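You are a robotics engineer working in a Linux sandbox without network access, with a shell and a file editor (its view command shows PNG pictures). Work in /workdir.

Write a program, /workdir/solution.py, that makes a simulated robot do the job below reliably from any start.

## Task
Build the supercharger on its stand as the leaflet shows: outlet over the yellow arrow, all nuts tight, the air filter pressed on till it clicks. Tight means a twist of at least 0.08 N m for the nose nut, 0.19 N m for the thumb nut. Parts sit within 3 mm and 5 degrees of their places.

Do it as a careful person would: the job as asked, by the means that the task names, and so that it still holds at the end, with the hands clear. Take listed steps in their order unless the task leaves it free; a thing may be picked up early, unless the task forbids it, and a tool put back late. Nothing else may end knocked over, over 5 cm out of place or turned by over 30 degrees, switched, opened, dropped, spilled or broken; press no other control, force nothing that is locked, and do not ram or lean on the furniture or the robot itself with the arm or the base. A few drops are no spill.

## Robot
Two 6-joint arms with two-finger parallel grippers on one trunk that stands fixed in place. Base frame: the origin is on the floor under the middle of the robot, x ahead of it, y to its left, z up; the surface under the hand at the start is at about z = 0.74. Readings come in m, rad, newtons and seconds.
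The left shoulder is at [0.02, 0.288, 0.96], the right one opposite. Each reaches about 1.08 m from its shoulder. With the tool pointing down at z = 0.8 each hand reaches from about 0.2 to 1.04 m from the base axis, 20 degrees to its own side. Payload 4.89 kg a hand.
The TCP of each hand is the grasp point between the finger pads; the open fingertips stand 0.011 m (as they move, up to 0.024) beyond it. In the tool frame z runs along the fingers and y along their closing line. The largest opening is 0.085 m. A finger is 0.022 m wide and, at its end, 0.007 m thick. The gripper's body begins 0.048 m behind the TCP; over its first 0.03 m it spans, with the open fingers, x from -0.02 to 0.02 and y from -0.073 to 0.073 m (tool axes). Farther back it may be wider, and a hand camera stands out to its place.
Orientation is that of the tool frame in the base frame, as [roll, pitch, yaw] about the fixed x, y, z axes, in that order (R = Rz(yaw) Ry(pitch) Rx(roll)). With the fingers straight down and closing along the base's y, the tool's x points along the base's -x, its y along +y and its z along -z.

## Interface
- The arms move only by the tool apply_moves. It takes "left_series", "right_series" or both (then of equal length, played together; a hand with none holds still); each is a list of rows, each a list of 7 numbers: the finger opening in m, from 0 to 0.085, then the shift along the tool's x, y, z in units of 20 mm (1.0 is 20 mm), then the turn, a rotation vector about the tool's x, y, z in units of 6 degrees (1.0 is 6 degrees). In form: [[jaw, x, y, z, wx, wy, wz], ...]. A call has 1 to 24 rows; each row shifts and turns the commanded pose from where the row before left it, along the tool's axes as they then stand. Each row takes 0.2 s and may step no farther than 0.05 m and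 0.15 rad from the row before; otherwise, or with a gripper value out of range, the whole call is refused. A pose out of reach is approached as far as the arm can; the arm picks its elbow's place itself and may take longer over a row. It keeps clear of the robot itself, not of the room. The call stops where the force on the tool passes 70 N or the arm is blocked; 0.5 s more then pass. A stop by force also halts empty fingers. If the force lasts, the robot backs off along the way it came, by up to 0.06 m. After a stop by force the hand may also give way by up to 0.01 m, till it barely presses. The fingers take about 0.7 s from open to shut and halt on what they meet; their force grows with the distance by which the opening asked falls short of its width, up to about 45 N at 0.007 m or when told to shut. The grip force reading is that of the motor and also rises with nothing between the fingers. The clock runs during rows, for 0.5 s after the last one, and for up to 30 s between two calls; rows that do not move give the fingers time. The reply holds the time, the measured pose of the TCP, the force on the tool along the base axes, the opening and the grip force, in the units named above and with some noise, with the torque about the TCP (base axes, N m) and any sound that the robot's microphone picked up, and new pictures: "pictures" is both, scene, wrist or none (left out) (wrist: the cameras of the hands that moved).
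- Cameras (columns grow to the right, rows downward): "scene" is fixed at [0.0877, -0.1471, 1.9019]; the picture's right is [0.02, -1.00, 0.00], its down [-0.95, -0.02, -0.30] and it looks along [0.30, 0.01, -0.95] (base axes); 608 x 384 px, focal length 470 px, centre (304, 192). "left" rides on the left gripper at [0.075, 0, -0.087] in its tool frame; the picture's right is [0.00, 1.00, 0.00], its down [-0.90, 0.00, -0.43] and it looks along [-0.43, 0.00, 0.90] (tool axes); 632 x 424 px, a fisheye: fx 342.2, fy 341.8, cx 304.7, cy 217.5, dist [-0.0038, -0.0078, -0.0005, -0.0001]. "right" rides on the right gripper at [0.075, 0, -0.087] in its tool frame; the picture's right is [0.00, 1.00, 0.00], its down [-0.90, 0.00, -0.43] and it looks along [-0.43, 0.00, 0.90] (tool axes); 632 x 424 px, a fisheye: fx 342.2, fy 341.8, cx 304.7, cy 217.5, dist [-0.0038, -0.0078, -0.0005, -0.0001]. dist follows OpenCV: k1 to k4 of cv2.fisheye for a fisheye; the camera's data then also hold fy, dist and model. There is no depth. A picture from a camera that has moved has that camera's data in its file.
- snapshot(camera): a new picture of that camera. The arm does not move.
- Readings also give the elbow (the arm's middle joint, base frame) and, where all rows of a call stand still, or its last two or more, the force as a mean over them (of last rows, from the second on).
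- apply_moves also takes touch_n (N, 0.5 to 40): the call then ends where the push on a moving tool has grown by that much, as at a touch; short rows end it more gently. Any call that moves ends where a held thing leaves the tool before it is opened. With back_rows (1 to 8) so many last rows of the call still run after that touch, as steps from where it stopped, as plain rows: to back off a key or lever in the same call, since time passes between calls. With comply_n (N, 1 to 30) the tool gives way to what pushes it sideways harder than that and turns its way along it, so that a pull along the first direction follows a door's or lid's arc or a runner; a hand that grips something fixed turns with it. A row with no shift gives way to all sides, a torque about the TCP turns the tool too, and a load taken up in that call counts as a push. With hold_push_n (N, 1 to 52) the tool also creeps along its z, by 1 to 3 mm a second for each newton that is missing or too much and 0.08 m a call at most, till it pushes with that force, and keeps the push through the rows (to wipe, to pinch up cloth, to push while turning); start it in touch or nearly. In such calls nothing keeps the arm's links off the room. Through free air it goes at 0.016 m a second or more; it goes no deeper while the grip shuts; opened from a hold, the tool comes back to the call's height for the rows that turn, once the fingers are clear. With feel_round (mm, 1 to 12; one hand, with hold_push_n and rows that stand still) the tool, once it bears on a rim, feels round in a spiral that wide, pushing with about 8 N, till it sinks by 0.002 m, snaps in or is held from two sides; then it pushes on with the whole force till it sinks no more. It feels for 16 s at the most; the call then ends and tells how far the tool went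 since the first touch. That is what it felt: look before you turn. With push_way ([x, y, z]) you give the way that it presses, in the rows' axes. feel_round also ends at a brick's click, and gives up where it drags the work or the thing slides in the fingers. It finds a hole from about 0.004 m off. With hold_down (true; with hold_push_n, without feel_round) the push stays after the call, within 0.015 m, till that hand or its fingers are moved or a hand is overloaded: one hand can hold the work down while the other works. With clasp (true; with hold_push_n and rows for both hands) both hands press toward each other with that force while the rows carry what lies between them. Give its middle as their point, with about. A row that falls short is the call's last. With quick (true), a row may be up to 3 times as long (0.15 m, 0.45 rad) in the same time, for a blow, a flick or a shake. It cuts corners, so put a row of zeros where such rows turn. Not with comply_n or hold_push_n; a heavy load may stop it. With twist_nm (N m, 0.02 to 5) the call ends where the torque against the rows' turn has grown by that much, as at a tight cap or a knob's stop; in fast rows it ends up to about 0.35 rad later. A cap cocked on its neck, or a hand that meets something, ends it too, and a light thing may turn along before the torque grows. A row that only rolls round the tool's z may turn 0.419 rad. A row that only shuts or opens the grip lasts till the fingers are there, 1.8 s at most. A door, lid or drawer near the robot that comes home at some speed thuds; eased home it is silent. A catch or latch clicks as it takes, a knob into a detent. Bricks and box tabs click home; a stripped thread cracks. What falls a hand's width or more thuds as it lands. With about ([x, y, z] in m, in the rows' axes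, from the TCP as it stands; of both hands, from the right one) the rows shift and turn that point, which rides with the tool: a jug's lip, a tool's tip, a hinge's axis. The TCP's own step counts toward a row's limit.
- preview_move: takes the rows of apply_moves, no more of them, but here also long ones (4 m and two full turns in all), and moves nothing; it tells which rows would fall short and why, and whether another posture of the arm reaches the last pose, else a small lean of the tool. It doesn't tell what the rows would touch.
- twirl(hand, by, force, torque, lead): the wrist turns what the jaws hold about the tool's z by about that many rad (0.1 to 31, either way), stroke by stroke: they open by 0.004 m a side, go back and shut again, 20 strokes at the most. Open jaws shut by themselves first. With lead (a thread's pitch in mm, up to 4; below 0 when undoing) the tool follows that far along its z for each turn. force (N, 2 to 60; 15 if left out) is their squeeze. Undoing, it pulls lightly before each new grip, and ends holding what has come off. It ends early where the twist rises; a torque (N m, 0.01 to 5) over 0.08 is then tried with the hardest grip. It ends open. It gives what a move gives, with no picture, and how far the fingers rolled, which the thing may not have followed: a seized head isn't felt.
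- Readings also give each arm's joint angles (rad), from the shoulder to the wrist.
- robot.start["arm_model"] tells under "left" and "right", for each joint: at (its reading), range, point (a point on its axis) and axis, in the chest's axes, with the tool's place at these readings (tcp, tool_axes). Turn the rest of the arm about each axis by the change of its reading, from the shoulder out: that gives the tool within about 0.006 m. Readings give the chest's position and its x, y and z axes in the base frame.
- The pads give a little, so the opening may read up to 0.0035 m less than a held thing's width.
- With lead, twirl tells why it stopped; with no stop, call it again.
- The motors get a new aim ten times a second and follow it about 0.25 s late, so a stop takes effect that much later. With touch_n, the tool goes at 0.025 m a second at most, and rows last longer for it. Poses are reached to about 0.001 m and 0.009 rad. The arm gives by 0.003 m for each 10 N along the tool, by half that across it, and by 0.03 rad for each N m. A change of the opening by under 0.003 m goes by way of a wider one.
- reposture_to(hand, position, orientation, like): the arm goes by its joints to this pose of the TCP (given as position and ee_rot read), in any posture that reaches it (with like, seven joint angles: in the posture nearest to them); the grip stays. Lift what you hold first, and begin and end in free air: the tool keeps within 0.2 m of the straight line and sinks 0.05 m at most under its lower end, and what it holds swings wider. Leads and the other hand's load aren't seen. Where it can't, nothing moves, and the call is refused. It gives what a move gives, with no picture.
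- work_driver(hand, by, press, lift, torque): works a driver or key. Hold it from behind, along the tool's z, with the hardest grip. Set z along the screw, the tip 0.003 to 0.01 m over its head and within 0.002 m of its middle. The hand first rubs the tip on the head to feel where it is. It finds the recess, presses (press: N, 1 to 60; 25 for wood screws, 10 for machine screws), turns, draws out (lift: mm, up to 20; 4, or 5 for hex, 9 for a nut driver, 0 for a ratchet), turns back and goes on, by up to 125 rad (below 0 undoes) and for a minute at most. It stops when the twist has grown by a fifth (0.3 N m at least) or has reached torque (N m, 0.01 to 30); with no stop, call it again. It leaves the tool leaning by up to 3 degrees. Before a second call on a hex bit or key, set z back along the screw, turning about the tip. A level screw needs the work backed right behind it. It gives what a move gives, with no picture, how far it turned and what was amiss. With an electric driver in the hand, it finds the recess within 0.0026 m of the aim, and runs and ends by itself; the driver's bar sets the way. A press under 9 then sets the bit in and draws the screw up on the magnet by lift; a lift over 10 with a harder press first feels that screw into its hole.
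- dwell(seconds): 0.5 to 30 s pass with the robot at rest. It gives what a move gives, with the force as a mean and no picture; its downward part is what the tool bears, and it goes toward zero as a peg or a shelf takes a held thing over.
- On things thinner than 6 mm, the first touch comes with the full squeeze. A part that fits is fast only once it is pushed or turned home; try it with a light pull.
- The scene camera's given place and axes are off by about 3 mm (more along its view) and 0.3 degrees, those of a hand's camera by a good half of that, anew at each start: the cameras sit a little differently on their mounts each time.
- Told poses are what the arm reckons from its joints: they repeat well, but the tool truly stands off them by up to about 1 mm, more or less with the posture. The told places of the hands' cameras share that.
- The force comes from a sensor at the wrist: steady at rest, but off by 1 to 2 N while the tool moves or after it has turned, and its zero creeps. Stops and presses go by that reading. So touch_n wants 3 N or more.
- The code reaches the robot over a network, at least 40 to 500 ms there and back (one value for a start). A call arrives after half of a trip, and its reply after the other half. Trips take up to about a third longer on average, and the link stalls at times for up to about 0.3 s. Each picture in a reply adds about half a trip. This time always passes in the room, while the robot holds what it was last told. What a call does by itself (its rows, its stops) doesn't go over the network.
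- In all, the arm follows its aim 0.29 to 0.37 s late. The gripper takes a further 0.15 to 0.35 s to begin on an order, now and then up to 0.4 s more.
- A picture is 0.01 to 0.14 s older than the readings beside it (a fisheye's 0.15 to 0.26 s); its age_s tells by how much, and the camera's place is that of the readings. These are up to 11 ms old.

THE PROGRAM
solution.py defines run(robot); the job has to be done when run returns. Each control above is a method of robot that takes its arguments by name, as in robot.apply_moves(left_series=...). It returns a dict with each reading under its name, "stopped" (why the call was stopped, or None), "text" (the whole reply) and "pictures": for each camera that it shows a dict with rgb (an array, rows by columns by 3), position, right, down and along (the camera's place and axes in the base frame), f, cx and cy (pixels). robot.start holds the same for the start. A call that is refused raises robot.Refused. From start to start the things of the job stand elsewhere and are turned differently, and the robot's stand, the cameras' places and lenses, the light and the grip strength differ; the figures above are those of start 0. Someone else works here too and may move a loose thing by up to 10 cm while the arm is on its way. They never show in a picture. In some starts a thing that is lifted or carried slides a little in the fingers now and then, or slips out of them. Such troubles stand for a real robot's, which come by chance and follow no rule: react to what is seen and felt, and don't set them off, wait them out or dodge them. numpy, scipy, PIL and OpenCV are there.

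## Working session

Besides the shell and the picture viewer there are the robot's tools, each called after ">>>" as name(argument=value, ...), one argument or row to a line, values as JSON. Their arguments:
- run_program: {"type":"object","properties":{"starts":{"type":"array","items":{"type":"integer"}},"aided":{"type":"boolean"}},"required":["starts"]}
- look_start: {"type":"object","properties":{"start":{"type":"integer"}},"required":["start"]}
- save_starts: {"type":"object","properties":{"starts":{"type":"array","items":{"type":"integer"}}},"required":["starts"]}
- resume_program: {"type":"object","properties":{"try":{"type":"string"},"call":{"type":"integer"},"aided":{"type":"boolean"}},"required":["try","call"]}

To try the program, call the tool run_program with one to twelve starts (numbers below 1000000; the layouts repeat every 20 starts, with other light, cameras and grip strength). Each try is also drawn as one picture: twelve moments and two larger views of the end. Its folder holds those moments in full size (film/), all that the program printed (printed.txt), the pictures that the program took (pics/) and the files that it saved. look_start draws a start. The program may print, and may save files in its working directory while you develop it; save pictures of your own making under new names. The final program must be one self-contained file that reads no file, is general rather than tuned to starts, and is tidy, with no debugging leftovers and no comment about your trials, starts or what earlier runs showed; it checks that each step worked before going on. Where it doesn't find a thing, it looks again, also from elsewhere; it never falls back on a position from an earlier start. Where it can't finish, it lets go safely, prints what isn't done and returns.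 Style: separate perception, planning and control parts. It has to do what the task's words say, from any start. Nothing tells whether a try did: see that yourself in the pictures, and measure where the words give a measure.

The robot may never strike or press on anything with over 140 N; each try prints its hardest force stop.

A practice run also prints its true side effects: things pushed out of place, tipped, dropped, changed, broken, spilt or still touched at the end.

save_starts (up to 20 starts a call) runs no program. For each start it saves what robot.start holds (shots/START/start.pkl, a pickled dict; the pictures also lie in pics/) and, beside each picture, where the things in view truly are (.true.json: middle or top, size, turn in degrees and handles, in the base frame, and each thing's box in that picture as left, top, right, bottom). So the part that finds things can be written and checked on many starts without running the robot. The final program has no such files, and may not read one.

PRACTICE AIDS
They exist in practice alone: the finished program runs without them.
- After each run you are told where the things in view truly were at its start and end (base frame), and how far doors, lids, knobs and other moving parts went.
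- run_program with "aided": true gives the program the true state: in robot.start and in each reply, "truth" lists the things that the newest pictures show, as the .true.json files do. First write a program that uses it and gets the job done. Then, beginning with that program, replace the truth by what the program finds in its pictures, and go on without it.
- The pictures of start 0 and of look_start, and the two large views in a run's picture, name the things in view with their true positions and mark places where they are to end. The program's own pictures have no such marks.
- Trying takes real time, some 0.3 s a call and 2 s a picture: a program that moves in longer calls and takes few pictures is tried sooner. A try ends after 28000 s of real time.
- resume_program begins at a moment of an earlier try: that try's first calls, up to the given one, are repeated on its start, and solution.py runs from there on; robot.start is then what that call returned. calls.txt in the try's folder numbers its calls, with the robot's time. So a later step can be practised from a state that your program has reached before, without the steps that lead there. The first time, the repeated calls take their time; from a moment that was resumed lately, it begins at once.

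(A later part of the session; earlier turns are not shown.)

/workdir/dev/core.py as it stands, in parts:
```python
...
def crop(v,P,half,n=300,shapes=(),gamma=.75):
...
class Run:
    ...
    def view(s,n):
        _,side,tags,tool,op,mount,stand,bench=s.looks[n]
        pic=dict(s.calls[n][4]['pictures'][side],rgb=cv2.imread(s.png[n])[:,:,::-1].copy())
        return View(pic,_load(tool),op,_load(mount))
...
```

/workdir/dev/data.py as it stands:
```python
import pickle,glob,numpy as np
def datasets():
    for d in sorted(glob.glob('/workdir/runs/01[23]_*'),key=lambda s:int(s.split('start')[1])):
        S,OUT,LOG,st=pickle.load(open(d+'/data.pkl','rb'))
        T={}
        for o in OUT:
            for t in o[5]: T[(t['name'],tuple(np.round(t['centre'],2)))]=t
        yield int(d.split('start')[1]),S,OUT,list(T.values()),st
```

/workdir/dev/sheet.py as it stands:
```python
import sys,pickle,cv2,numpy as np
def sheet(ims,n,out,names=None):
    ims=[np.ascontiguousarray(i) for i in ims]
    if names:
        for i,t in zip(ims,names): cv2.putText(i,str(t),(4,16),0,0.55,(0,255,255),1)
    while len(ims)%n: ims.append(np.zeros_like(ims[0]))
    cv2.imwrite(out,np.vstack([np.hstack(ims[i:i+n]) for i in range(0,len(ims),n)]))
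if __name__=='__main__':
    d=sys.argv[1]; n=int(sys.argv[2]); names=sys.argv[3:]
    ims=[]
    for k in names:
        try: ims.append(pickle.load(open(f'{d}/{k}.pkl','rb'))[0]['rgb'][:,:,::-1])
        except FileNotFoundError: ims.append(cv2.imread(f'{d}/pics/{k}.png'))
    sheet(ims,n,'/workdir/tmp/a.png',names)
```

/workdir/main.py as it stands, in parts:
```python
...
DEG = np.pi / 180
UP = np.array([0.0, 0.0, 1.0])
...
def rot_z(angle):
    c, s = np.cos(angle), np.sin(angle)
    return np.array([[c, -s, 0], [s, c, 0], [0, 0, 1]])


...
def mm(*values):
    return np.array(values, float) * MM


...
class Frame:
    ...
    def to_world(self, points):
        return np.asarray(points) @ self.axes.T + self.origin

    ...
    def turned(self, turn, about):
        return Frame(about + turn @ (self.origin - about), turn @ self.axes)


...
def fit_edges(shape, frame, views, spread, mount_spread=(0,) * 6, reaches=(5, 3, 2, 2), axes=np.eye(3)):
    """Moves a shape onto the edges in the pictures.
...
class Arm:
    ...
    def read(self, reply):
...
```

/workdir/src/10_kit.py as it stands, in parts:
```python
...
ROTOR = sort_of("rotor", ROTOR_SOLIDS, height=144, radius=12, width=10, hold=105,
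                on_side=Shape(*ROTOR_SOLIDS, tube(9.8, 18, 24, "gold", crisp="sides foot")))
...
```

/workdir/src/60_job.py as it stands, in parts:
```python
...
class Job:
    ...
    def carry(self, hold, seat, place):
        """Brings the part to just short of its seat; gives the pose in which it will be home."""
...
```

```bash
cd /workdir; for s in 1 4 7 10 13 16; do echo "--- $s"; grep '^##\|PRINT\|plan\|slid\|seating\|seen_grip\|== \|check rotor' runs/038_start$s/trace.txt | cut -c1-190; done
```

```text
--- 1
== done 0 call 35 t50 real 133 rot100 rin71 nut72 cou62 pla61 vol56 whe70 jac61 fil46 sta45 nut85 nut84 nut84 nut69 bea31 col51 spa81 spa72 spa71 spa62
   plan spacer right yaw 60 tilt 0 > yaw 30 tilt 0
   plan spacer right yaw 60 tilt 0 > yaw 30 tilt 0
   seen_grip spacer at [-0.5  0.3 65.1] d [ 0.2 -0.  -0.5] rot 0.1 sup 0.94 true-seen [0.2 0.6 0. ] tilt 1
   seen_grip spacer at [-0.4  0.3 64.8] d [ 0.   0.  -0.4] rot 0.0 sup 0.97 true-seen [ 0.2 -0.3  0.5] tilt 1
== cleared call 64
   plan rotor left yaw -15 tilt 0 > yaw -30 tilt 0
   check rotor True 0.45 moved 0.9 [ 0.1 -0.2  0. ]
   plan rotor left yaw -15 tilt 0 > yaw -30 tilt 0
   check rotor True 0.49 moved 0.8 [ 0.2 -0.3  0. ]
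   seen_grip rotor at [ -0.5  -0.4 128.9] d [ 0.1  0.  -0.8] rot -0.2 sup 0.92 true-seen [0.3 0.3 0.8] tilt 0
   seen_grip rotor at [ -0.4  -0.4 128. ] d [ 0.1  0.  -0.8] rot -0.2 sup 0.89 true-seen [-0.  -0.   1.6] tilt 0
87 t150 move<feel<slide_on l n11 p[690.  -50.3 880.4] F[ 0.7  0.2 -1.4] T[ 60 -30   0] o9.9
88 t151 move<feel<slide_on l n1 p[690.3 -50.1 877.9] F[ 0.4  0.6 -0.8] T[  40 -100   20] o9.9
89 t152 move<feel<slide_on l n5 p[690.1 -50.3 877.8] F[0.5 0.3 0.2] T[ 20 -90  10] o9.9 stopped=stopped in row 4 (left hand): the force on the tool changed by as much as was asked; the comma
90 t165 feel_round<slide_on<so l n2 p[688.9 -54.5 870.8] F[0.1 0.3 1.8] T[ 20  70 -10] o9.9 stopped=stopped in row 2 (left hand): it sank and bears again, or is held from two sides; the comm
91 t166 move<feel<slide_on l n2 p[689.6 -53.2 870.8] F[0.3 3.2 4. ] T[ 310 -110  -10] o9.9
   slid rotor short -0.9 end 0.0
   seating rotor 0.85 +0.0
== done 1 call 94 t169 real 244 rotor truth-seat [-0.1  0.6 -0. ] tilt 0
--- 4
== done 0 call 35 t50 real 132 rot100 rin78 nut66 cou56 pla61 vol61 whe69 jac61 fil45 sta46 nut82 nut77 nut75 nut74 bea74 col67 spa76 spa75 spa74 spa73
== cleared call 35
   plan rotor left yaw -15 tilt 0 > yaw -30 tilt 0
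   check rotor True 0.43 moved 2.1 [0.4 1.4 0. ]
   plan rotor left yaw -15 tilt 0 > yaw -30 tilt 0
   check rotor True 0.41 moved 1.7 [0.3 1.1 0. ]
   seen_grip rotor at [ -0.3  -0.4 129.3] d [-0.1  0.  -0.5] rot -0.2 sup 0.90 true-seen [ 0.3 -0.7  0.5] tilt 0
## DROP rotor row 2 at [ 0.4 -0.7 85.4] call 52
   seating rotor 0.34 -0.8
   seating rotor 0.30 -0.3
   seating rotor 0.33 +0.5
   seating rotor 0.30 +0.6
   seating rotor 0.32 +1.0
   seating rotor 0.27 -1.8
   seating rotor 0.23 -0.6
   seating rotor 0.26 -0.0
   seating rotor 0.22 +0.6
## looked rotor missing 1 [] call 86
   PRINT rotor: it fell off
## looked rotor missing 0 ['[-70.2 -71.6  23.4] z0 m0.24'] call 100
   plan rotor right yaw 73 tilt 39 > yaw 0 tilt -51
   check rotor True 0.48 moved 2.1 [ 1.2  1.9 -0.8]
   plan rotor right yaw 73 tilt 39 > yaw 0 tilt -51
   check rotor False 0.24 moved 0.0 [0.5 3.9 3.4]
   PRINT rotor: it is no longer where it was
   plan rotor right yaw 73 tilt 0 > yaw 103 tilt 0
   check rotor True 0.47 moved 2.6 [ 0.7  1.5 -2. ]
   plan rotor right yaw 73 tilt 0 > yaw 103 tilt 0
   check rotor True 0.27 moved 2.1 [0.5 1.  0.2]
   seen_grip rotor at [-121.2    0.2    5.7] d [-0.1 -0.   0.4] rot 0.2 sup 0.80 true-seen [ 2.3  1.  -0.2] tilt 100
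   seen_grip rotor at [-121.6    0.2    6.1] d [-0.4 -0.   0.4] rot 0.6 sup 0.70 true-seen [1.3 0.8 4.9] tilt 90
   plan rotor right yaw -78 tilt -45 > yaw 0 tilt 45
   check rotor True 0.70 moved 0.7 [ 0.3  0.3 -2.8]
   plan rotor right yaw -78 tilt -45 > yaw 0 tilt 45
   check rotor True 0.58 moved 0.3 [ 0.5  0.6 -0.9]
   seen_grip rotor at [ 82.1  -0.6 103.5] d [ 1.2  0.  -1.4] rot -0.2 sup 0.90 true-seen [-0.6 -0.3  0.9] tilt 90
   seen_grip rotor at [ 82.4   0.3 103.8] d [0.3 0.9 0.3] rot -0.1 sup 0.61 true-seen [1.5 0.3 5. ] tilt 3
166 t276 move<feel<slide_on r n11 p[573.9 -49.7 896. ] F[1.  0.4 0.2] T[ 20 -80   0] o9.5 stopped=stopped in row 8 (right hand): the force on the tool changed by as much as was asked; the co
167 t278 move<feel<slide_on r n8 p[573.7 -49.5 896. ] F[0.  0.  0.9] T[ 70 -90  20] o9.5 stopped=stopped in row 4 (right hand): the force on the tool changed by as much as was asked; the com
168 t295 feel_round<slide_on<so r n2 p[571.1 -54.1 894.1] F[0.5 1.3 3.7] T[ 160 -160    0] o10.0 the right tool went since the first touch=[-0.0025, -0.0048, -0.0019]
169 t297 move<feel<slide_on r n7 p[570.4 -53.6 893.9] F[-0.8  1.3  0.8] T[220 -90  60] o10.0 stopped=stopped in row 4 (right hand): the force on the tool changed by as much as was asked; the
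170 t314 feel_round<slide_on<so r n2 p[566.6 -57.6 892.3] F[-0.2  1.5  3.9] T[300 -90  40] o10.5 the right tool went since the first touch=[-0.004, -0.0031, -0.0018]
   slid rotor short 18.9 end 0.0
   seen_grip rotor at [ 82.    0.7 103.2] d [-0.1  1.2 -0.2] rot -0.2 sup 0.62 true-seen [-1.9  0.   5.4] tilt 5
   PRINT rotor: it would not go on
   plan rotor right yaw 103 tilt 45 > yaw 90 tilt -46
   check rotor True 0.70 moved 0.2 [-0.   0.4 -0.9]
   plan rotor right yaw 103 tilt 45 > yaw 90 tilt -46
   check rotor True 0.35 moved 0.3 [ 0.5  0.4 -0.8]
   seen_grip rotor at [-83.   -2.4 103.3] d [ 0.5 -0.2  0.6] rot 0.6 sup 0.45 true-seen [-0.5  3.2 -0.7] tilt 90
   seen_grip rotor at [-82.7  -3.6 102.8] d [ 0.3 -1.2 -0.5] rot 0.1 sup 0.42 true-seen [0.9 3.3 2.4] tilt 6
203 t369 move<feel<slide_on r n11 p[589.4 -34.3 891.4] F[0.1 0.2 0.4] T[-60 -10 -10] o9.5 stopped=stopped in row 9 (right hand): the force on the tool changed by as much as was asked; the co
204 t371 move<feel<slide_on r n5 p[589.4 -33.9 891.3] F[-0.5  0.2  0.4] T[-20 -50  50] o9.5 stopped=stopped in row 4 (right hand): the force on the tool changed by as much as was asked; the 
205 t388 feel_round<slide_on<so r n2 p[589.6 -39.5 890.4] F[1.7 1.  3.8] T[ -80 -100  -30] o10.0 the right tool went since the first touch=[0.0001, -0.0051, -0.0009]
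206 t389 move<feel<slide_on r n5 p[589.4 -39.  890.4] F[ 0.3 -0.4  0.1] T[-40  30 -10] o10.0 stopped=stopped in row 4 (right hand): the force on the tool changed by as much as was asked; the
207 t407 feel_round<slide_on<so r n2 p[587.4 -43.8 889.3] F[ 2.1 -0.9  7.7] T[-170 -310   60] o10.0 the right tool went since the first touch=[-0.0019, -0.0045, -0.0011]
   slid rotor short 15.7 end 0.0
   seating rotor 0.32 +3.0
   seating rotor 0.31 +1.6
   seating rotor 0.28 +0.6
   seating rotor 0.30 +2.2
   seating rotor 0.31 -1.4
   seating rotor 0.29 +0.5
   seating rotor 0.28 +1.2
   seating rotor 0.27 +0.1
   seating rotor 0.27 +0.2
## looked rotor missing 0 ['[ 68.6 104.2  17.2] z0 m0.48'] call 228
   PRINT rotor: it fell off
   plan rotor left yaw -130 tilt 0 > yaw -100 tilt -0
   check rotor True 0.37 moved 2.8 [ 0.1  0.4 -2.1]
   plan rotor left yaw -130 tilt 0 > yaw -100 tilt -0
   check rotor True 0.26 moved 2.7 [ 0.2  0.4 -2.1]
   PRINT rotor: the fingers did not get hold of it
   PRINT Stopped: the rotor could not be fitted. Not done: rotor, stator, cooling jacket, spacer, spacer, spacer, spacer, back plate, bearing, seal ring, shaft collar, compressor wheel, nose
--- 7
== done 0 call 35 t60 real 139 rot100 rin76 nut72 cou66 pla58 vol62 whe72 jac63 fil45 sta45 nut90 nut89 nut88 nut87 bea58 col76 spa83 spa78 spa76 spa73
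== cleared call 35
   plan rotor left yaw -15 tilt 0 > yaw -30 tilt 0
   check rotor True 0.38 moved 1.6 [-0.  -0.6  0. ]
   plan rotor left yaw -15 tilt 0 > yaw -30 tilt 0
   check rotor True 0.42 moved 1.5 [-0.  -0.7  0. ]
   seen_grip rotor at [  0.1  -0.5 129.2] d [-0.  -0.  -0.5] rot -0.3 sup 0.91 true-seen [-0.1  0.5  0.5] tilt 0
## DROP rotor row 1 at [26.1 39.7 84.6] call 53
   seating rotor 0.45 +2.9
   seating rotor 0.38 +1.7
   seating rotor 0.34 +0.3
   seating rotor 0.35 +0.7
   seating rotor 0.33 -0.4
   seating rotor 0.29 -0.6
   seating rotor 0.31 -1.0
   seating rotor 0.29 -0.8
   seating rotor 0.26 +0.3
## looked rotor missing 0 ['[11.3 15.3 38.6] z0 m0.46'] call 73
   PRINT rotor: it fell off
   plan rotor right yaw 55 tilt -15 > yaw 25 tilt -15
   check rotor True 0.44 moved 0.3 [ 0.7 -0.4 -0.1]
   plan rotor right yaw 55 tilt -15 > yaw 25 tilt -15
   check rotor True 0.42 moved 0.4 [ 0.6 -0.1  0.3]
   seen_grip rotor at [-117.9   -1.2  -13.4] d [-0.3 -0.   0.6] rot 0.2 sup 0.65 true-seen [ 0.6  0.2 -0. ] tilt 90
   seen_grip rotor at [-118.1   -2.1  -13.1] d [-0.2 -1.   0.2] rot 0.1 sup 0.75 true-seen [0.8 1.8 0.5] tilt 92
   plan rotor left yaw 26 tilt 45 > yaw -0 tilt -45
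   check rotor True 0.56 moved 0.6 [ 0.6 -0.2 -0.6]
   plan rotor left yaw 26 tilt 45 > yaw -0 tilt -45
   PRINT rotor: the left hand did not get through
   plan rotor right yaw -141 tilt -45 > yaw -0 tilt 45
   check rotor True 0.51 moved 0.1 [ 0.6 -0.3 -2.8]
   plan rotor right yaw -141 tilt -45 > yaw -0 tilt 45
   check rotor True 0.44 moved 0.2 [ 0.7 -0.3  0.2]
   seen_grip rotor at [ 80.8  -1.9 103.2] d [ 0.1 -0.  -0.2] rot 0.0 sup 0.81 true-seen [-0.5 -1.4  0.1] tilt 90
   seen_grip rotor at [ 80.7  -1.9 103.2] d [-0.1 -0.1  0.1] rot 0.4 sup 0.52 true-seen [-3.4  0.9 10.1] tilt 14
147 t294 move<feel<slide_on r n11 p[574.  -50.3 897.9] F[-0.2  0.   0.1] T[ 40 -50  20] o9.5 stopped=stopped in row 6 (right hand): the force on the tool changed by as much as was asked; the
148 t296 move<feel<slide_on r n9 p[573.8 -50.6 897.9] F[-0.9  0.3  1. ] T[  90 -100   40] o9.5 stopped=stopped in row 4 (right hand): the force on the tool changed by as much as was asked; t
149 t314 feel_round<slide_on<so r n2 p[568.8 -48.1 894.4] F[-2.6 -2.5  6.3] T[-190 -100  -50] o10.0 the right tool went since the first touch=[-0.0047, 0.0026, -0.003]
150 t316 move<feel<slide_on r n8 p[569.  -47.7 894.5] F[-1.9 -1.1  1.9] T[-140    0  -60] o10.0 stopped=stopped in row 4 (right hand): the force on the tool changed by as much as was asked; 
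151 t333 feel_round<slide_on<so r n2 p[563.8 -47.2 891.4] F[-2.2 -2.4  7.1] T[-290 -140 -130] o10.0 the right tool went since the first touch=[-0.0054, 0.0002, -0.0032]
   slid rotor short 19.2 end 0.0
   seen_grip rotor at [ 67.7  -1.6 120.6] d [-13.1   0.3  17.4] rot -5.4 sup 0.66 true-seen [-0.9  0.2 -3.6] tilt 19
   PRINT rotor: it would not go on
   plan rotor right yaw 38 tilt 39 > yaw 90 tilt -51
   check rotor True 0.46 moved 0.5 [ 0.3 -1.  -0.4]
   plan rotor right yaw 38 tilt 39 > yaw 90 tilt -51
   check rotor True 0.28 moved 0.2 [ 0.  -1.2  1.6]
   seen_grip rotor at [-90.7  -1.5  94.7] d [0.2 0.1 0.3] rot 0.2 sup 0.86 true-seen [-0.   0.7  1.8] tilt 90
   seen_grip rotor at [-84.6  -1.8 104. ] d [ 6.1 -0.3  9.3] rot 5.3 sup 0.70 true-seen [-2.7  0.9  2.3] tilt 5
187 t406 move<feel<slide_on r n11 p[590.2 -36.4 884.2] F[-0.5 -0.2  1.1] T[30 20 10] o9.5
188 t407 move<feel<slide_on r n1 p[590.5 -35.9 884.1] F[-0.4 -0.1  0.9] T[-80 -70  40] o9.5 stopped=stopped in row 1 (right hand): the force on the tool changed by as much as was asked; the 
189 t425 feel_round<slide_on<so r n2 p[595.3 -38.8 881.9] F[-1.6  1.   4.4] T[ -90  370 -120] o10.0 the right tool went since the first touch=[0.0049, -0.0029, -0.002]
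190 t427 move<feel<slide_on r n5 p[594.9 -38.1 881.3] F[-1.6  0.4 -0.6] T[ 40 220 -30] o10.0 stopped=stopped in row 4 (right hand): the force on the tool changed by as much as was asked; the
191 t437 feel_round<slide_on<so r n2 p[590.9 -35.  874.4] F[-1.1 -0.4  1.1] T[110  80 -10] o10.0 stopped=stopped in row 2 (right hand): it sank and bears again, or is held from two sides; th
192 t438 move<feel<slide_on r n2 p[590.7 -34.6 874.3] F[-0.2  1.2  5.6] T[-130   60  -30] o10.0
   slid rotor short -0.8 end 0.0
   seating rotor 0.70 +0.2
== done 1 call 195 t442 real 494 rotor truth-seat [-0.1  0.8 -0. ] tilt 0
--- 10
== done 0 call 35 t51 real 133 rot100 rin62 nut50 cou54 pla58 vol68 whe66 jac47 fil47 sta38 nut85 nut84 nut79 nut78 bea37 col48 spa81 spa59 spa50 spa37
   plan spacer left yaw 60 tilt 0 > yaw -30 tilt 0
   plan spacer left yaw 60 tilt 0 > yaw -30 tilt 0
   seen_grip spacer at [ 0.1  0.3 64.1] d [ 0.3 -0.  -1. ] rot 0.3 sup 1.00 true-seen [0.6 0.9 0.5] tilt 1
   seen_grip spacer at [-0.1  0.3 64.2] d [-0.2  0.   0.1] rot -0.1 sup 1.00 true-seen [0.9 0.3 0.9] tilt 1
   plan spacer left yaw 60 tilt 0 > yaw -0 tilt 0
   plan spacer left yaw 60 tilt 0 > yaw -0 tilt 0
   seen_grip spacer at [ 0.2  0.6 65.3] d [ 0.2  0.  -0.5] rot 0.2 sup 0.94 true-seen [0.7 0.2 0. ] tilt 1
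   seen_grip spacer at [ 0.1  0.4 65. ] d [-0.1 -0.2 -0.2] rot -0.0 sup 1.00 true-seen [ 0.6 -0.1  0.2] tilt 1
== cleared call 90
   plan rotor left yaw -0 tilt 0 > yaw -15 tilt 0
   check rotor True 0.42 moved 0.4 [ 0.2 -0.7 -0. ]
   plan rotor left yaw -0 tilt 0 > yaw -15 tilt 0
   check rotor True 0.43 moved 0.3 [ 0.3 -0.5 -0. ]
   seen_grip rotor at [ -0.1  -0.3 128.4] d [-0.   0.  -0.9] rot -0.4 sup 0.93 true-seen [0.1 0.3 0.9] tilt 0
   seen_grip rotor at [ -0.1  -0.3 127.5] d [ 0.  -0.  -0.9] rot -0.3 sup 0.88 true-seen [-0.3  0.1  1.6] tilt 0
109 t179 move<feel<slide_on l n11 p[640.3  50.3 879.8] F[ 0.6 -0.2 -1.9] T[-10  90  10] o9.9
110 t180 move<feel<slide_on l n1 p[640.4  50.3 878. ] F[-0.9 -0.5  0.5] T[ 30 -60  10] o9.9
111 t181 move<feel<slide_on l n5 p[641.3  49.9 877.8] F[-0.1 -0.1  1.3] T[ -70 -100   10] o9.9 stopped=stopped in row 4 (left hand): the force on the tool changed by as much as was asked; th
112 t190 feel_round<slide_on<so l n2 p[643.4  51.4 871.1] F[-1.2 -0.5  2.1] T[  60 -110  -10] o9.5 stopped=stopped in row 2 (left hand): it sank and bears again, or is held from two sides; t
113 t191 move<feel<slide_on l n2 p[643.8  50.7 871. ] F[-2.6 -0.9  4.3] T[-270  110   20] o9.5
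   slid rotor short -0.2 end 0.0
   seating rotor 0.88 +0.1
== done 1 call 116 t194 real 277 rotor truth-seat [-0.4  0.1  0. ] tilt 0
--- 13
== done 0 call 35 t53 real 115 rot100 rin73 nut70 cou63 pla58 vol58 whe62 jac64 fil52 sta36 nut84 nut84 nut77 nut72 bea31 col65 spa78 spa77 spa77 spa73
== cleared call 35
   plan rotor left yaw -0 tilt 0 > yaw -30 tilt 0
   check rotor True 0.47 moved 0.8 [-0.2  0.1 -0. ]
   plan rotor left yaw -0 tilt 0 > yaw -30 tilt 0
   check rotor True 0.42 moved 0.5 [-0.5 -0.2 -0. ]
   seen_grip rotor at [  0.    0.1 128.6] d [-0.   0.  -0.5] rot -0.2 sup 0.92 true-seen [-0.6  0.1  0.5] tilt 0
## DROP rotor row 0 at [48.2 79.6 85. ] call 53
   PRINT rotor: it slipped in the fingers
## looked rotor missing 0 ['[40.  52.4 29.1] z0 m0.31'] call 83
   plan rotor left yaw 65 tilt 0 > yaw -55 tilt -0
   check rotor True 0.29 moved 2.6 [-5.8  2.6 -1.8]
   plan rotor left yaw 65 tilt 0 > yaw -55 tilt -0
   check rotor True 0.28 moved 2.8 [-6.1  0.6  2.9]
   seen_grip rotor at [-36.6   0.5  23.8] d [-0.2 -0.   0.3] rot 0.2 sup 0.73 true-seen [-1.6 -0.7  1.7] tilt 83
   seen_grip rotor at [-36.6   0.5  23.8] d [-0.  0.  0.] rot 0.1 sup 0.69 true-seen [-1.3  0.9  1.9] tilt 86
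   plan rotor left yaw 125 tilt -45 > yaw -0 tilt 45
   check rotor True 0.64 moved 0.4 [-0.5 -0.5 -1.5]
   plan rotor left yaw 125 tilt -45 > yaw -0 tilt 45
   check rotor True 0.60 moved 0.3 [-0.7 -0.6 -1.1]
   seen_grip rotor at [ 81.6   1.3 103.8] d [ 0.1  0.  -0.4] rot -0.1 sup 0.77 true-seen [ 0.7 -0.6 -0.2] tilt 90
   seen_grip rotor at [ 81.6   1.4 103.7] d [ 0.   0.1 -0.1] rot -0.2 sup 0.69 true-seen [-0.7 -0.2  0.9] tilt 2
135 t246 move<feel<slide_on l n11 p[523.9  49.2 881.8] F[-0.1  0.   1.6] T[50 30 10] o9.6
136 t247 move<feel<slide_on l n1 p[523.3  48.9 881.6] F[-1.3  0.4  9. ] T[ 60 -80 -10] o9.6
137 t249 move<feel<slide_on l n5 p[523.5  49.  881.6] F[1.2 0.3 1.7] T[  20 -170  -30] o9.6 stopped=stopped in row 5 (left hand): the force on the tool changed by as much as was asked; the c
138 t266 feel_round<slide_on<so l n2 p[528.7  47.5 880.6] F[0.2 2.6 6.1] T[ 260 -120  -30] o9.9 the left tool went since the first touch=[0.0052, -0.0015, -0.001]
139 t267 move<feel<slide_on l n1 p[527.9  48.  880.4] F[ 0.2  2.4 10.2] T[ 340 -240   60] o9.9
140 t269 move<feel<slide_on l n5 p[528.2  47.7 880.4] F[ 0.9  0.7 -0.2] T[190 -90  40] o9.9 stopped=stopped in row 5 (left hand): the force on the tool changed by as much as was asked; the c
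141 t286 feel_round<slide_on<so l n2 p[525.8  42.8 878.6] F[0.8 3.8 5.1] T[ 540 -130   60] o10.4 the left tool went since the first touch=[-0.0026, -0.0048, -0.0017]
142 t288 move<feel<slide_on l n5 p[525.3  42.6 878.5] F[0.8 4.3 2. ] T[570 -50  70] o10.4 stopped=stopped in row 4 (left hand): the force on the tool changed by as much as was asked; the com
   slid rotor short 5.1 end 0.0
   seating rotor 0.50 -0.1
   seating rotor 0.43 -0.1
   seating rotor 0.42 +0.1
   seating rotor 0.47 +0.4
   seating rotor 0.51 -0.5
   seating rotor 0.41 +0.0
   seating rotor 0.42 -0.2
   seating rotor 0.37 -0.8
   seating rotor 0.31 +0.2
## looked rotor missing 1 [] call 177
== done 1 call 177 t349 real 414 rotor truth-seat [-2.6 -1.9  8. ] tilt 3
--- 16
== done 0 call 35 t48 real 114 rot100 rin57 nut65 cou56 pla56 vol57 whe55 jac53 fil44 sta47 nut63 nut62 nut60 nut58 bea43 col55 spa77 spa71 spa68 spa68
== cleared call 35
   plan rotor left yaw -15 tilt 0 > yaw -45 tilt 0
   check rotor True 0.44 moved 0.8 [ 0.4  0.3 -0. ]
   plan rotor left yaw -15 tilt 0 > yaw -45 tilt 0
   check rotor True 0.44 moved 0.3 [ 0.4 -0.2 -0. ]
   seen_grip rotor at [  0.2  -0.3 128.4] d [ 0.2  0.  -1. ] rot -0.1 sup 0.92 true-seen [0.5 0.5 1. ] tilt 0
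## DROP rotor row 1 at [26.6 39.8 85.1] call 52
   seating rotor 0.47 +0.9
   seating rotor 0.35 +1.8
   seating rotor 0.37 +1.1
   seating rotor 0.36 +0.9
   seating rotor 0.33 +0.2
   seating rotor 0.30 +1.2
   seating rotor 0.33 +0.6
   seating rotor 0.32 +0.9
   seating rotor 0.32 +0.3
## looked rotor missing 1 [] call 86
   PRINT rotor: it fell off
## looked rotor missing 1 [] call 114
   PRINT rotor: it is not to be seen
## looked rotor missing 0 ['[42.5 37.6 24.1] z0 m0.25'] call 126
   plan rotor right yaw 60 tilt -16 > yaw 60 tilt -16
   check rotor True 0.27 moved 1.0 [-3.4  1.2 -0.1]
   plan rotor right yaw 60 tilt -16 > yaw 60 tilt -16
   check rotor True 0.28 moved 0.4 [-3.2  1.9 -3.4]
   seen_grip rotor at [-38.2   0.9  14.2] d [ 0.4  0.1 -0.8] rot 0.1 sup 0.68 true-seen [ 1.9  0.9 -1.9] tilt 82
   seen_grip rotor at [-38.1   1.1  14.1] d [ 0.1  0.2 -0.1] rot -0.1 sup 0.43 true-seen [-4.   1.  14.1] tilt 103
   plan rotor left yaw -122 tilt -45 > yaw 0 tilt 45
   check rotor True 0.70 moved 0.6 [ 0.5 -0.5 -2.4]
   plan rotor left yaw -122 tilt -45 > yaw 0 tilt 45
   check rotor True 0.56 moved 0.5 [ 0.5 -0.4 -1.6]
   seen_grip rotor at [ 83.4  -0.8 102.8] d [ 0.2 -0.  -0.4] rot -0.0 sup 0.88 true-seen [ 0.9  0.2 -0.7] tilt 90
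   seen_grip rotor at [ 74.5  -0.8 108.3] d [-8.9 -0.   5.5] rot -7.3 sup 0.79 true-seen [0.5 0.4 2. ] tilt 5
179 t310 move<feel<slide_on l n11 p[ 481.5 -100.1  883.1] F[-0.4  0.3  3.2] T[ 30 -10   0] o9.5
180 t311 move<feel<slide_on l n1 p[ 481.5 -100.4  883. ] F[-0.4  0.5  9.7] T[140 -20   0] o9.5
181 t313 move<feel<slide_on l n5 p[481.6 -99.9 882.9] F[ 1.5 -0.3  1. ] T[ -70 -110  -10] o9.5 stopped=stopped in row 5 (left hand): the force on the tool changed by as much as was asked; th
182 t330 feel_round<slide_on<so l n2 p[ 479.8 -105.3  881.8] F[2.4 4.  6.1] T[ 380 -110  -40] o10.0 the left tool went since the first touch=[-0.0019, -0.0052, -0.0011]
183 t331 move<feel<slide_on l n1 p[ 479.6 -105.1  881.8] F[0.7 2.1 2.1] T[ 270 -140  -20] o10.0 stopped=stopped in row 1 (left hand): the force on the tool changed by as much as was asked; t
184 t348 feel_round<slide_on<so l n2 p[ 482.9 -102.2  880.6] F[-0.9  0.9  6.7] T[180 -30  30] o10.0 the left tool went since the first touch=[0.0036, 0.0033, -0.0012]
185 t350 move<feel<slide_on l n1 p[ 483.3 -102.1  880.5] F[-0.6  2.5 11.2] T[300 -90  10] o10.0
186 t351 move<feel<slide_on l n5 p[ 483.6 -102.5  880. ] F[1.4 1.2 1.4] T[ 210 -160   20] o10.0 stopped=stopped in row 5 (left hand): the force on the tool changed by as much as was asked; t
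   slid rotor short 6.7 end 0.0
   seating rotor 0.50 +0.2
   seating rotor 0.37 +0.4
   seating rotor 0.33 +0.3
   seating rotor 0.33 -0.4
   seating rotor 0.33 +0.1
   seating rotor 0.35 +0.3
   seating rotor 0.34 -0.3
   seating rotor 0.36 -0.6
   seating rotor 0.29 -0.7
## looked rotor missing 1 [] call 221
== done 1 call 221 t406 real 492 rotor truth-seat [8.  2.4 7. ] tilt 8
```

```bash
cd /workdir && grep -n "def fit_edges" -B2 -A48 src/20_see.py; grep -n "def turned" -A5 src/00_head.py; sed -n '/^11[2-7] /p' runs/038_start7/trace.txt | cut -c1-330
```

```text
230-
231-
232:def fit_edges(shape, frame, views, spread, mount_spread=(0,) * 6, reaches=(5, 3, 2, 2), axes=np.eye(3)):
233-    """Moves a shape onto the edges in the pictures.
234-
235-    The spreads say how far the shape may shift along and turn about the given axes, and the camera likewise.
236-    """
237-    spread = np.r_[spread, mount_spread]
238-    free = np.flatnonzero(spread)
239-    pivot = Frame(frame.origin, axes)
240-
241-    def place(x):
242-        values = np.zeros(12)
243-        values[free] = x * spread[free]
244-        return pivot.stepped(values[:6]).carry(pivot.relative(frame)), Frame().stepped(values[6:])
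245-
246-    def residuals(x, traces):
247-        moved, mount = place(x)
248-        out = [((view.project(moved.to_world(points), view.camera.carry(mount)) - pixels) * normals).sum(1)
249-               for view, points, pixels, normals in traces]
250-        out = [2.5 * np.sign(e) * np.sqrt(np.log1p((e / softness) ** 2) * 30 / max(len(e), 30)) * softness
251-               for e in out]
252-        return np.concatenate(out + [x])
253-
254-    x = np.zeros(len(free))
255-    outlines = [(view, *shape.edges(frame.to_local(view.eye))) for view in views]
256-    for reach in reaches:
257-        moved, mount = place(x)
258-        softness, traces, misses = reach / 4, [], [[]]
259-        for view, points, tangents in (outline for outline in outlines if len(outline[1])):
260-            shown, pixels, normals, miss = trace_edges(view, view.camera.carry(mount), moved.to_world(points),
261-                                                       tangents @ moved.axes.T, reach)
262-            misses.append(miss[shown])
263-            good = shown & np.isfinite(miss)
264-            traces.append((view, points[good], (pixels + miss[:, None] * normals)[good], normals[good]))
265-        x = least_squares(residuals, x, args=(traces,), max_nfev=12).x
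266-    misses = np.concatenate(misses)
267-    return Fit(*place(x), float((abs(misses) < 1.2).sum() / max(len(misses), 20)))
268-
114:    def turned(self, turn, about):
115-        return Frame(about + turn @ (self.origin - about), turn @ self.axes)
116-
117-
118-@dataclass(frozen=True, eq=False)
119-class Pose:
112 t224 look<look_at<approach
113 t224 can_reach<choose<approach
114 t229 move<travel<travel2 l n3 p[ 454.3 -304.9  929.9] F[-0.8 -0.9 -0.6] T[ 230 -120   60] o22.0
115 t231 move<go<travel l n3 p[ 454.1 -305.   831.9] F[-0.5 -1.8 -1. ] T[310 -90 150] o22.0 left hand out of reach, approached as far as the arm can=row 3 (row 3: the arm would meet the other arm; short by 0.027 m and 0.0 rad)
116 t232 move<go<travel l n1 p[ 454.1 -304.9  832. ] F[-1.1 -1.5 -0.7] T[ 270 -140  100] o22.0 left hand out of reach, approached as far as the arm can=row 1 (row 1: the arm would meet the other arm; short by 0.027 m and 0.0 rad)
117 t234 set_jaws<let_go<recover l n1 p[ 454.1 -304.9  832. ] F[-0.9 -1.5 -1. ] T[ 270 -130  100] o22.0
```

```bash
cd /workdir && cat > tmp/n1.py <<'EOF'
exec(open('dev/core.py').read())
ims=[]
for run in ('038_start4','038_start7','038_start13','038_start16'):
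    R=Run(run)
    for n,(k,g0,g1) in R.grips.items():
        if k is not ROTOR: continue
        v=R.view(n); held=v.tool.carry(g0)
        if abs(g0.axes[2,2])>.95 or abs(g0.axes[2,2])<.4: continue
        t=[t for t in R.calls[n][4].get('truth') or [] if t['name']=='rotor']
        pads=held.to_world(UP*.120); line=v.tool.axes[:,1]
        def at(a): return held.turned(Rotation.from_rotvec(line*a*DEG).as_matrix(),pads)
        A=np.arange(-20,20.1,1); t0=time.time()
        F=[fit_edges(ROTOR.shape,at(a),[v],[*mm(.2,.5,.2),0,0,0],reaches=(2,),axes=rot_z(v.tool.yaw)) for a in A]
        S=np.array([f.support for f in F]); b=S.argmax(); f=F[b].frame
        mid=f.to_world(UP*.072)
        print(run,n,'g',g0.origin*1e3,'best',A[b],'%.2f'%S[b],'tilt %.1f'%(np.arccos(f.axes[2,2])/DEG),t and (t[0]['tilt'],(np.array(t[0]['centre'])-mid)@rot_z(v.tool.yaw)*1e3),'%.1fs'%(time.time()-t0))
        print('     ',' '.join('%d'%(s*100) for s in S))
        if held.upright: ims.append(crop(v,held.to_world(UP*.06),.09,380,[(ROTOR.shape,f)]))
import os
while len(ims)%4: ims.append(ims[0]*0)
cv2.imwrite('tmp/a.png',np.vstack([np.hstack(ims[i:i+4]) for i in range(0,len(ims),4)]))
EOF
rm -f tmp/a.png; python3 tmp/n1.py
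```

```text
038_start4 158 g [ 80.88  -0.62 104.82] best 3.0 0.82 tilt 93.2 (90, array([-0.03, -0.3 , -1.66])) 0.6s
      38 35 40 35 37 37 39 38 41 35 40 43 39 47 43 51 54 57 59 58 66 81 79 81 75 69 68 63 56 47 39 36 38 39 38 38 37 38 39 41 38
038_start4 163 g [ 82.08  -0.58 103.46] best 13.0 0.50 tilt 12.8 (3, array([13.02,  1.04, -6.4 ])) 0.5s
      39 40 43 40 36 34 39 34 32 37 42 37 36 38 39 40 38 32 34 34 32 29 33 41 38 45 46 46 45 47 48 47 47 49 45 46 46 46 48 42 40
038_start4 172 g [ 82.08  -0.58 103.46] best -13.0 0.56 tilt 13.1 (5, array([-5.98,  1.31, -3.46])) 0.8s
      34 32 36 39 42 48 52 56 52 50 52 50 41 44 42 38 42 39 42 39 42 40 38 38 37 36 39 36 43 41 43 44 45 47 44 43 43 43 44 40 39
038_start4 196 g [-83.54  -2.23 102.77] best 11.0 0.73 tilt 79.6 (90, array([ 0.67,  3.09, 10.11])) 0.7s
      35 33 44 37 40 40 45 32 36 36 40 44 35 55 52 47 28 38 38 46 48 46 46 50 47 36 66 60 47 56 62 72 59 50 49 36 44 28 29 22 32
038_start4 201 g [-83.    -2.38 103.34] best 9.0 0.86 tilt 9.8 (6, array([ 5.48,  2.27, -1.13])) 0.7s
      28 25 14 11 11 20 27 25 37 31 32 39 31 32 30 30 48 35 38 43 33 25 32 36 43 33 46 76 35 86 67 48 63 72 38 51 45 60 36 53 37
038_start7 140 g [ 80.78  -1.85 103.4 ] best 0.0 0.81 tilt 89.6 (90, array([ 0.32, -1.39, -0.31])) 0.7s
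      34 34 31 27 28 32 33 31 29 35 36 36 38 34 34 32 40 48 58 68 80 74 66 67 59 64 55 51 50 48 45 35 35 31 30 31 34 36 39 37 36
038_start7 145 g [ 80.84  -1.87 103.17] best -15.0 0.51 tilt 14.9 (14, array([-2.23,  0.5 , -6.43])) 0.7s
      47 45 45 47 48 50 46 48 41 39 38 39 38 37 43 43 45 46 48 49 47 40 40 43 40 40 39 39 32 32 28 25 25 29 27 25 25 26 29 30 27
038_start7 153 g [ 80.84  -1.87 103.17] best -16.0 0.61 tilt 16.0 (19, array([-0.3 ,  0.51, -1.96])) 0.7s
      52 52 52 56 61 56 58 59 58 54 57 52 41 31 32 27 28 25 25 23 24 23 23 30 29 27 24 25 25 25 28 31 30 32 28 32 30 30 37 34 31
038_start7 179 g [-90.91  -1.56  94.41] best 0.0 0.89 tilt 89.8 (90, array([ 1.03,  0.69, -1.49])) 0.6s
      33 37 37 43 46 36 28 27 44 31 53 38 26 38 32 30 51 43 43 50 88 37 34 48 54 60 51 44 37 46 64 53 26 41 32 50 34 63 72 42 30
038_start7 184 g [-90.68  -1.47  94.74] best 8.0 0.62 tilt 8.0 (5, array([ 2.09,  0.39, -5.29])) 0.6s
      23 25 24 31 26 34 45 53 28 43 38 28 36 48 38 47 35 47 41 37 31 42 34 40 37 51 41 58 62 52 26 33 60 31 10 10 39 62 19 26 50
038_start13 127 g [ 81.49   1.33 104.19] best 0.0 0.71 tilt 91.4 (90, array([-0.05, -0.58,  1.09])) 0.7s
      46 48 49 43 39 35 39 34 34 36 40 39 38 40 38 38 48 53 50 57 71 67 65 59 52 55 49 41 35 40 34 29 29 29 32 36 33 34 32 38 34
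038_start13 132 g [ 81.59   1.34 103.76] best 1.0 0.74 tilt 0.9 (2, array([ 1.55, -0.18, -0.11])) 0.7s
      21 29 29 27 30 31 39 37 38 38 34 37 37 41 38 44 50 56 56 62 72 74 69 64 64 63 52 52 46 44 35 36 31 34 39 35 36 34 32 29 33
038_start16 171 g [ 83.16  -0.76 103.16] best 0.0 0.86 tilt 90.3 (90, array([0.01, 0.21, 1.39])) 0.7s
      36 37 37 33 30 32 31 29 29 29 34 32 33 37 42 43 44 56 59 67 85 78 66 61 58 53 50 43 43 46 43 41 35 33 33 33 29 32 28 28 27
038_start16 176 g [ 83.38  -0.77 102.78] best -2.0 0.70 tilt 1.8 (5, array([0.37, 0.35, 0.29])) 0.7s
      37 39 35 38 39 40 39 42 44 44 41 53 51 46 56 66 68 65 69 64 69 61 59 62 60 55 52 46 47 40 44 40 42 41 29 38 34 39 39 36 43
```

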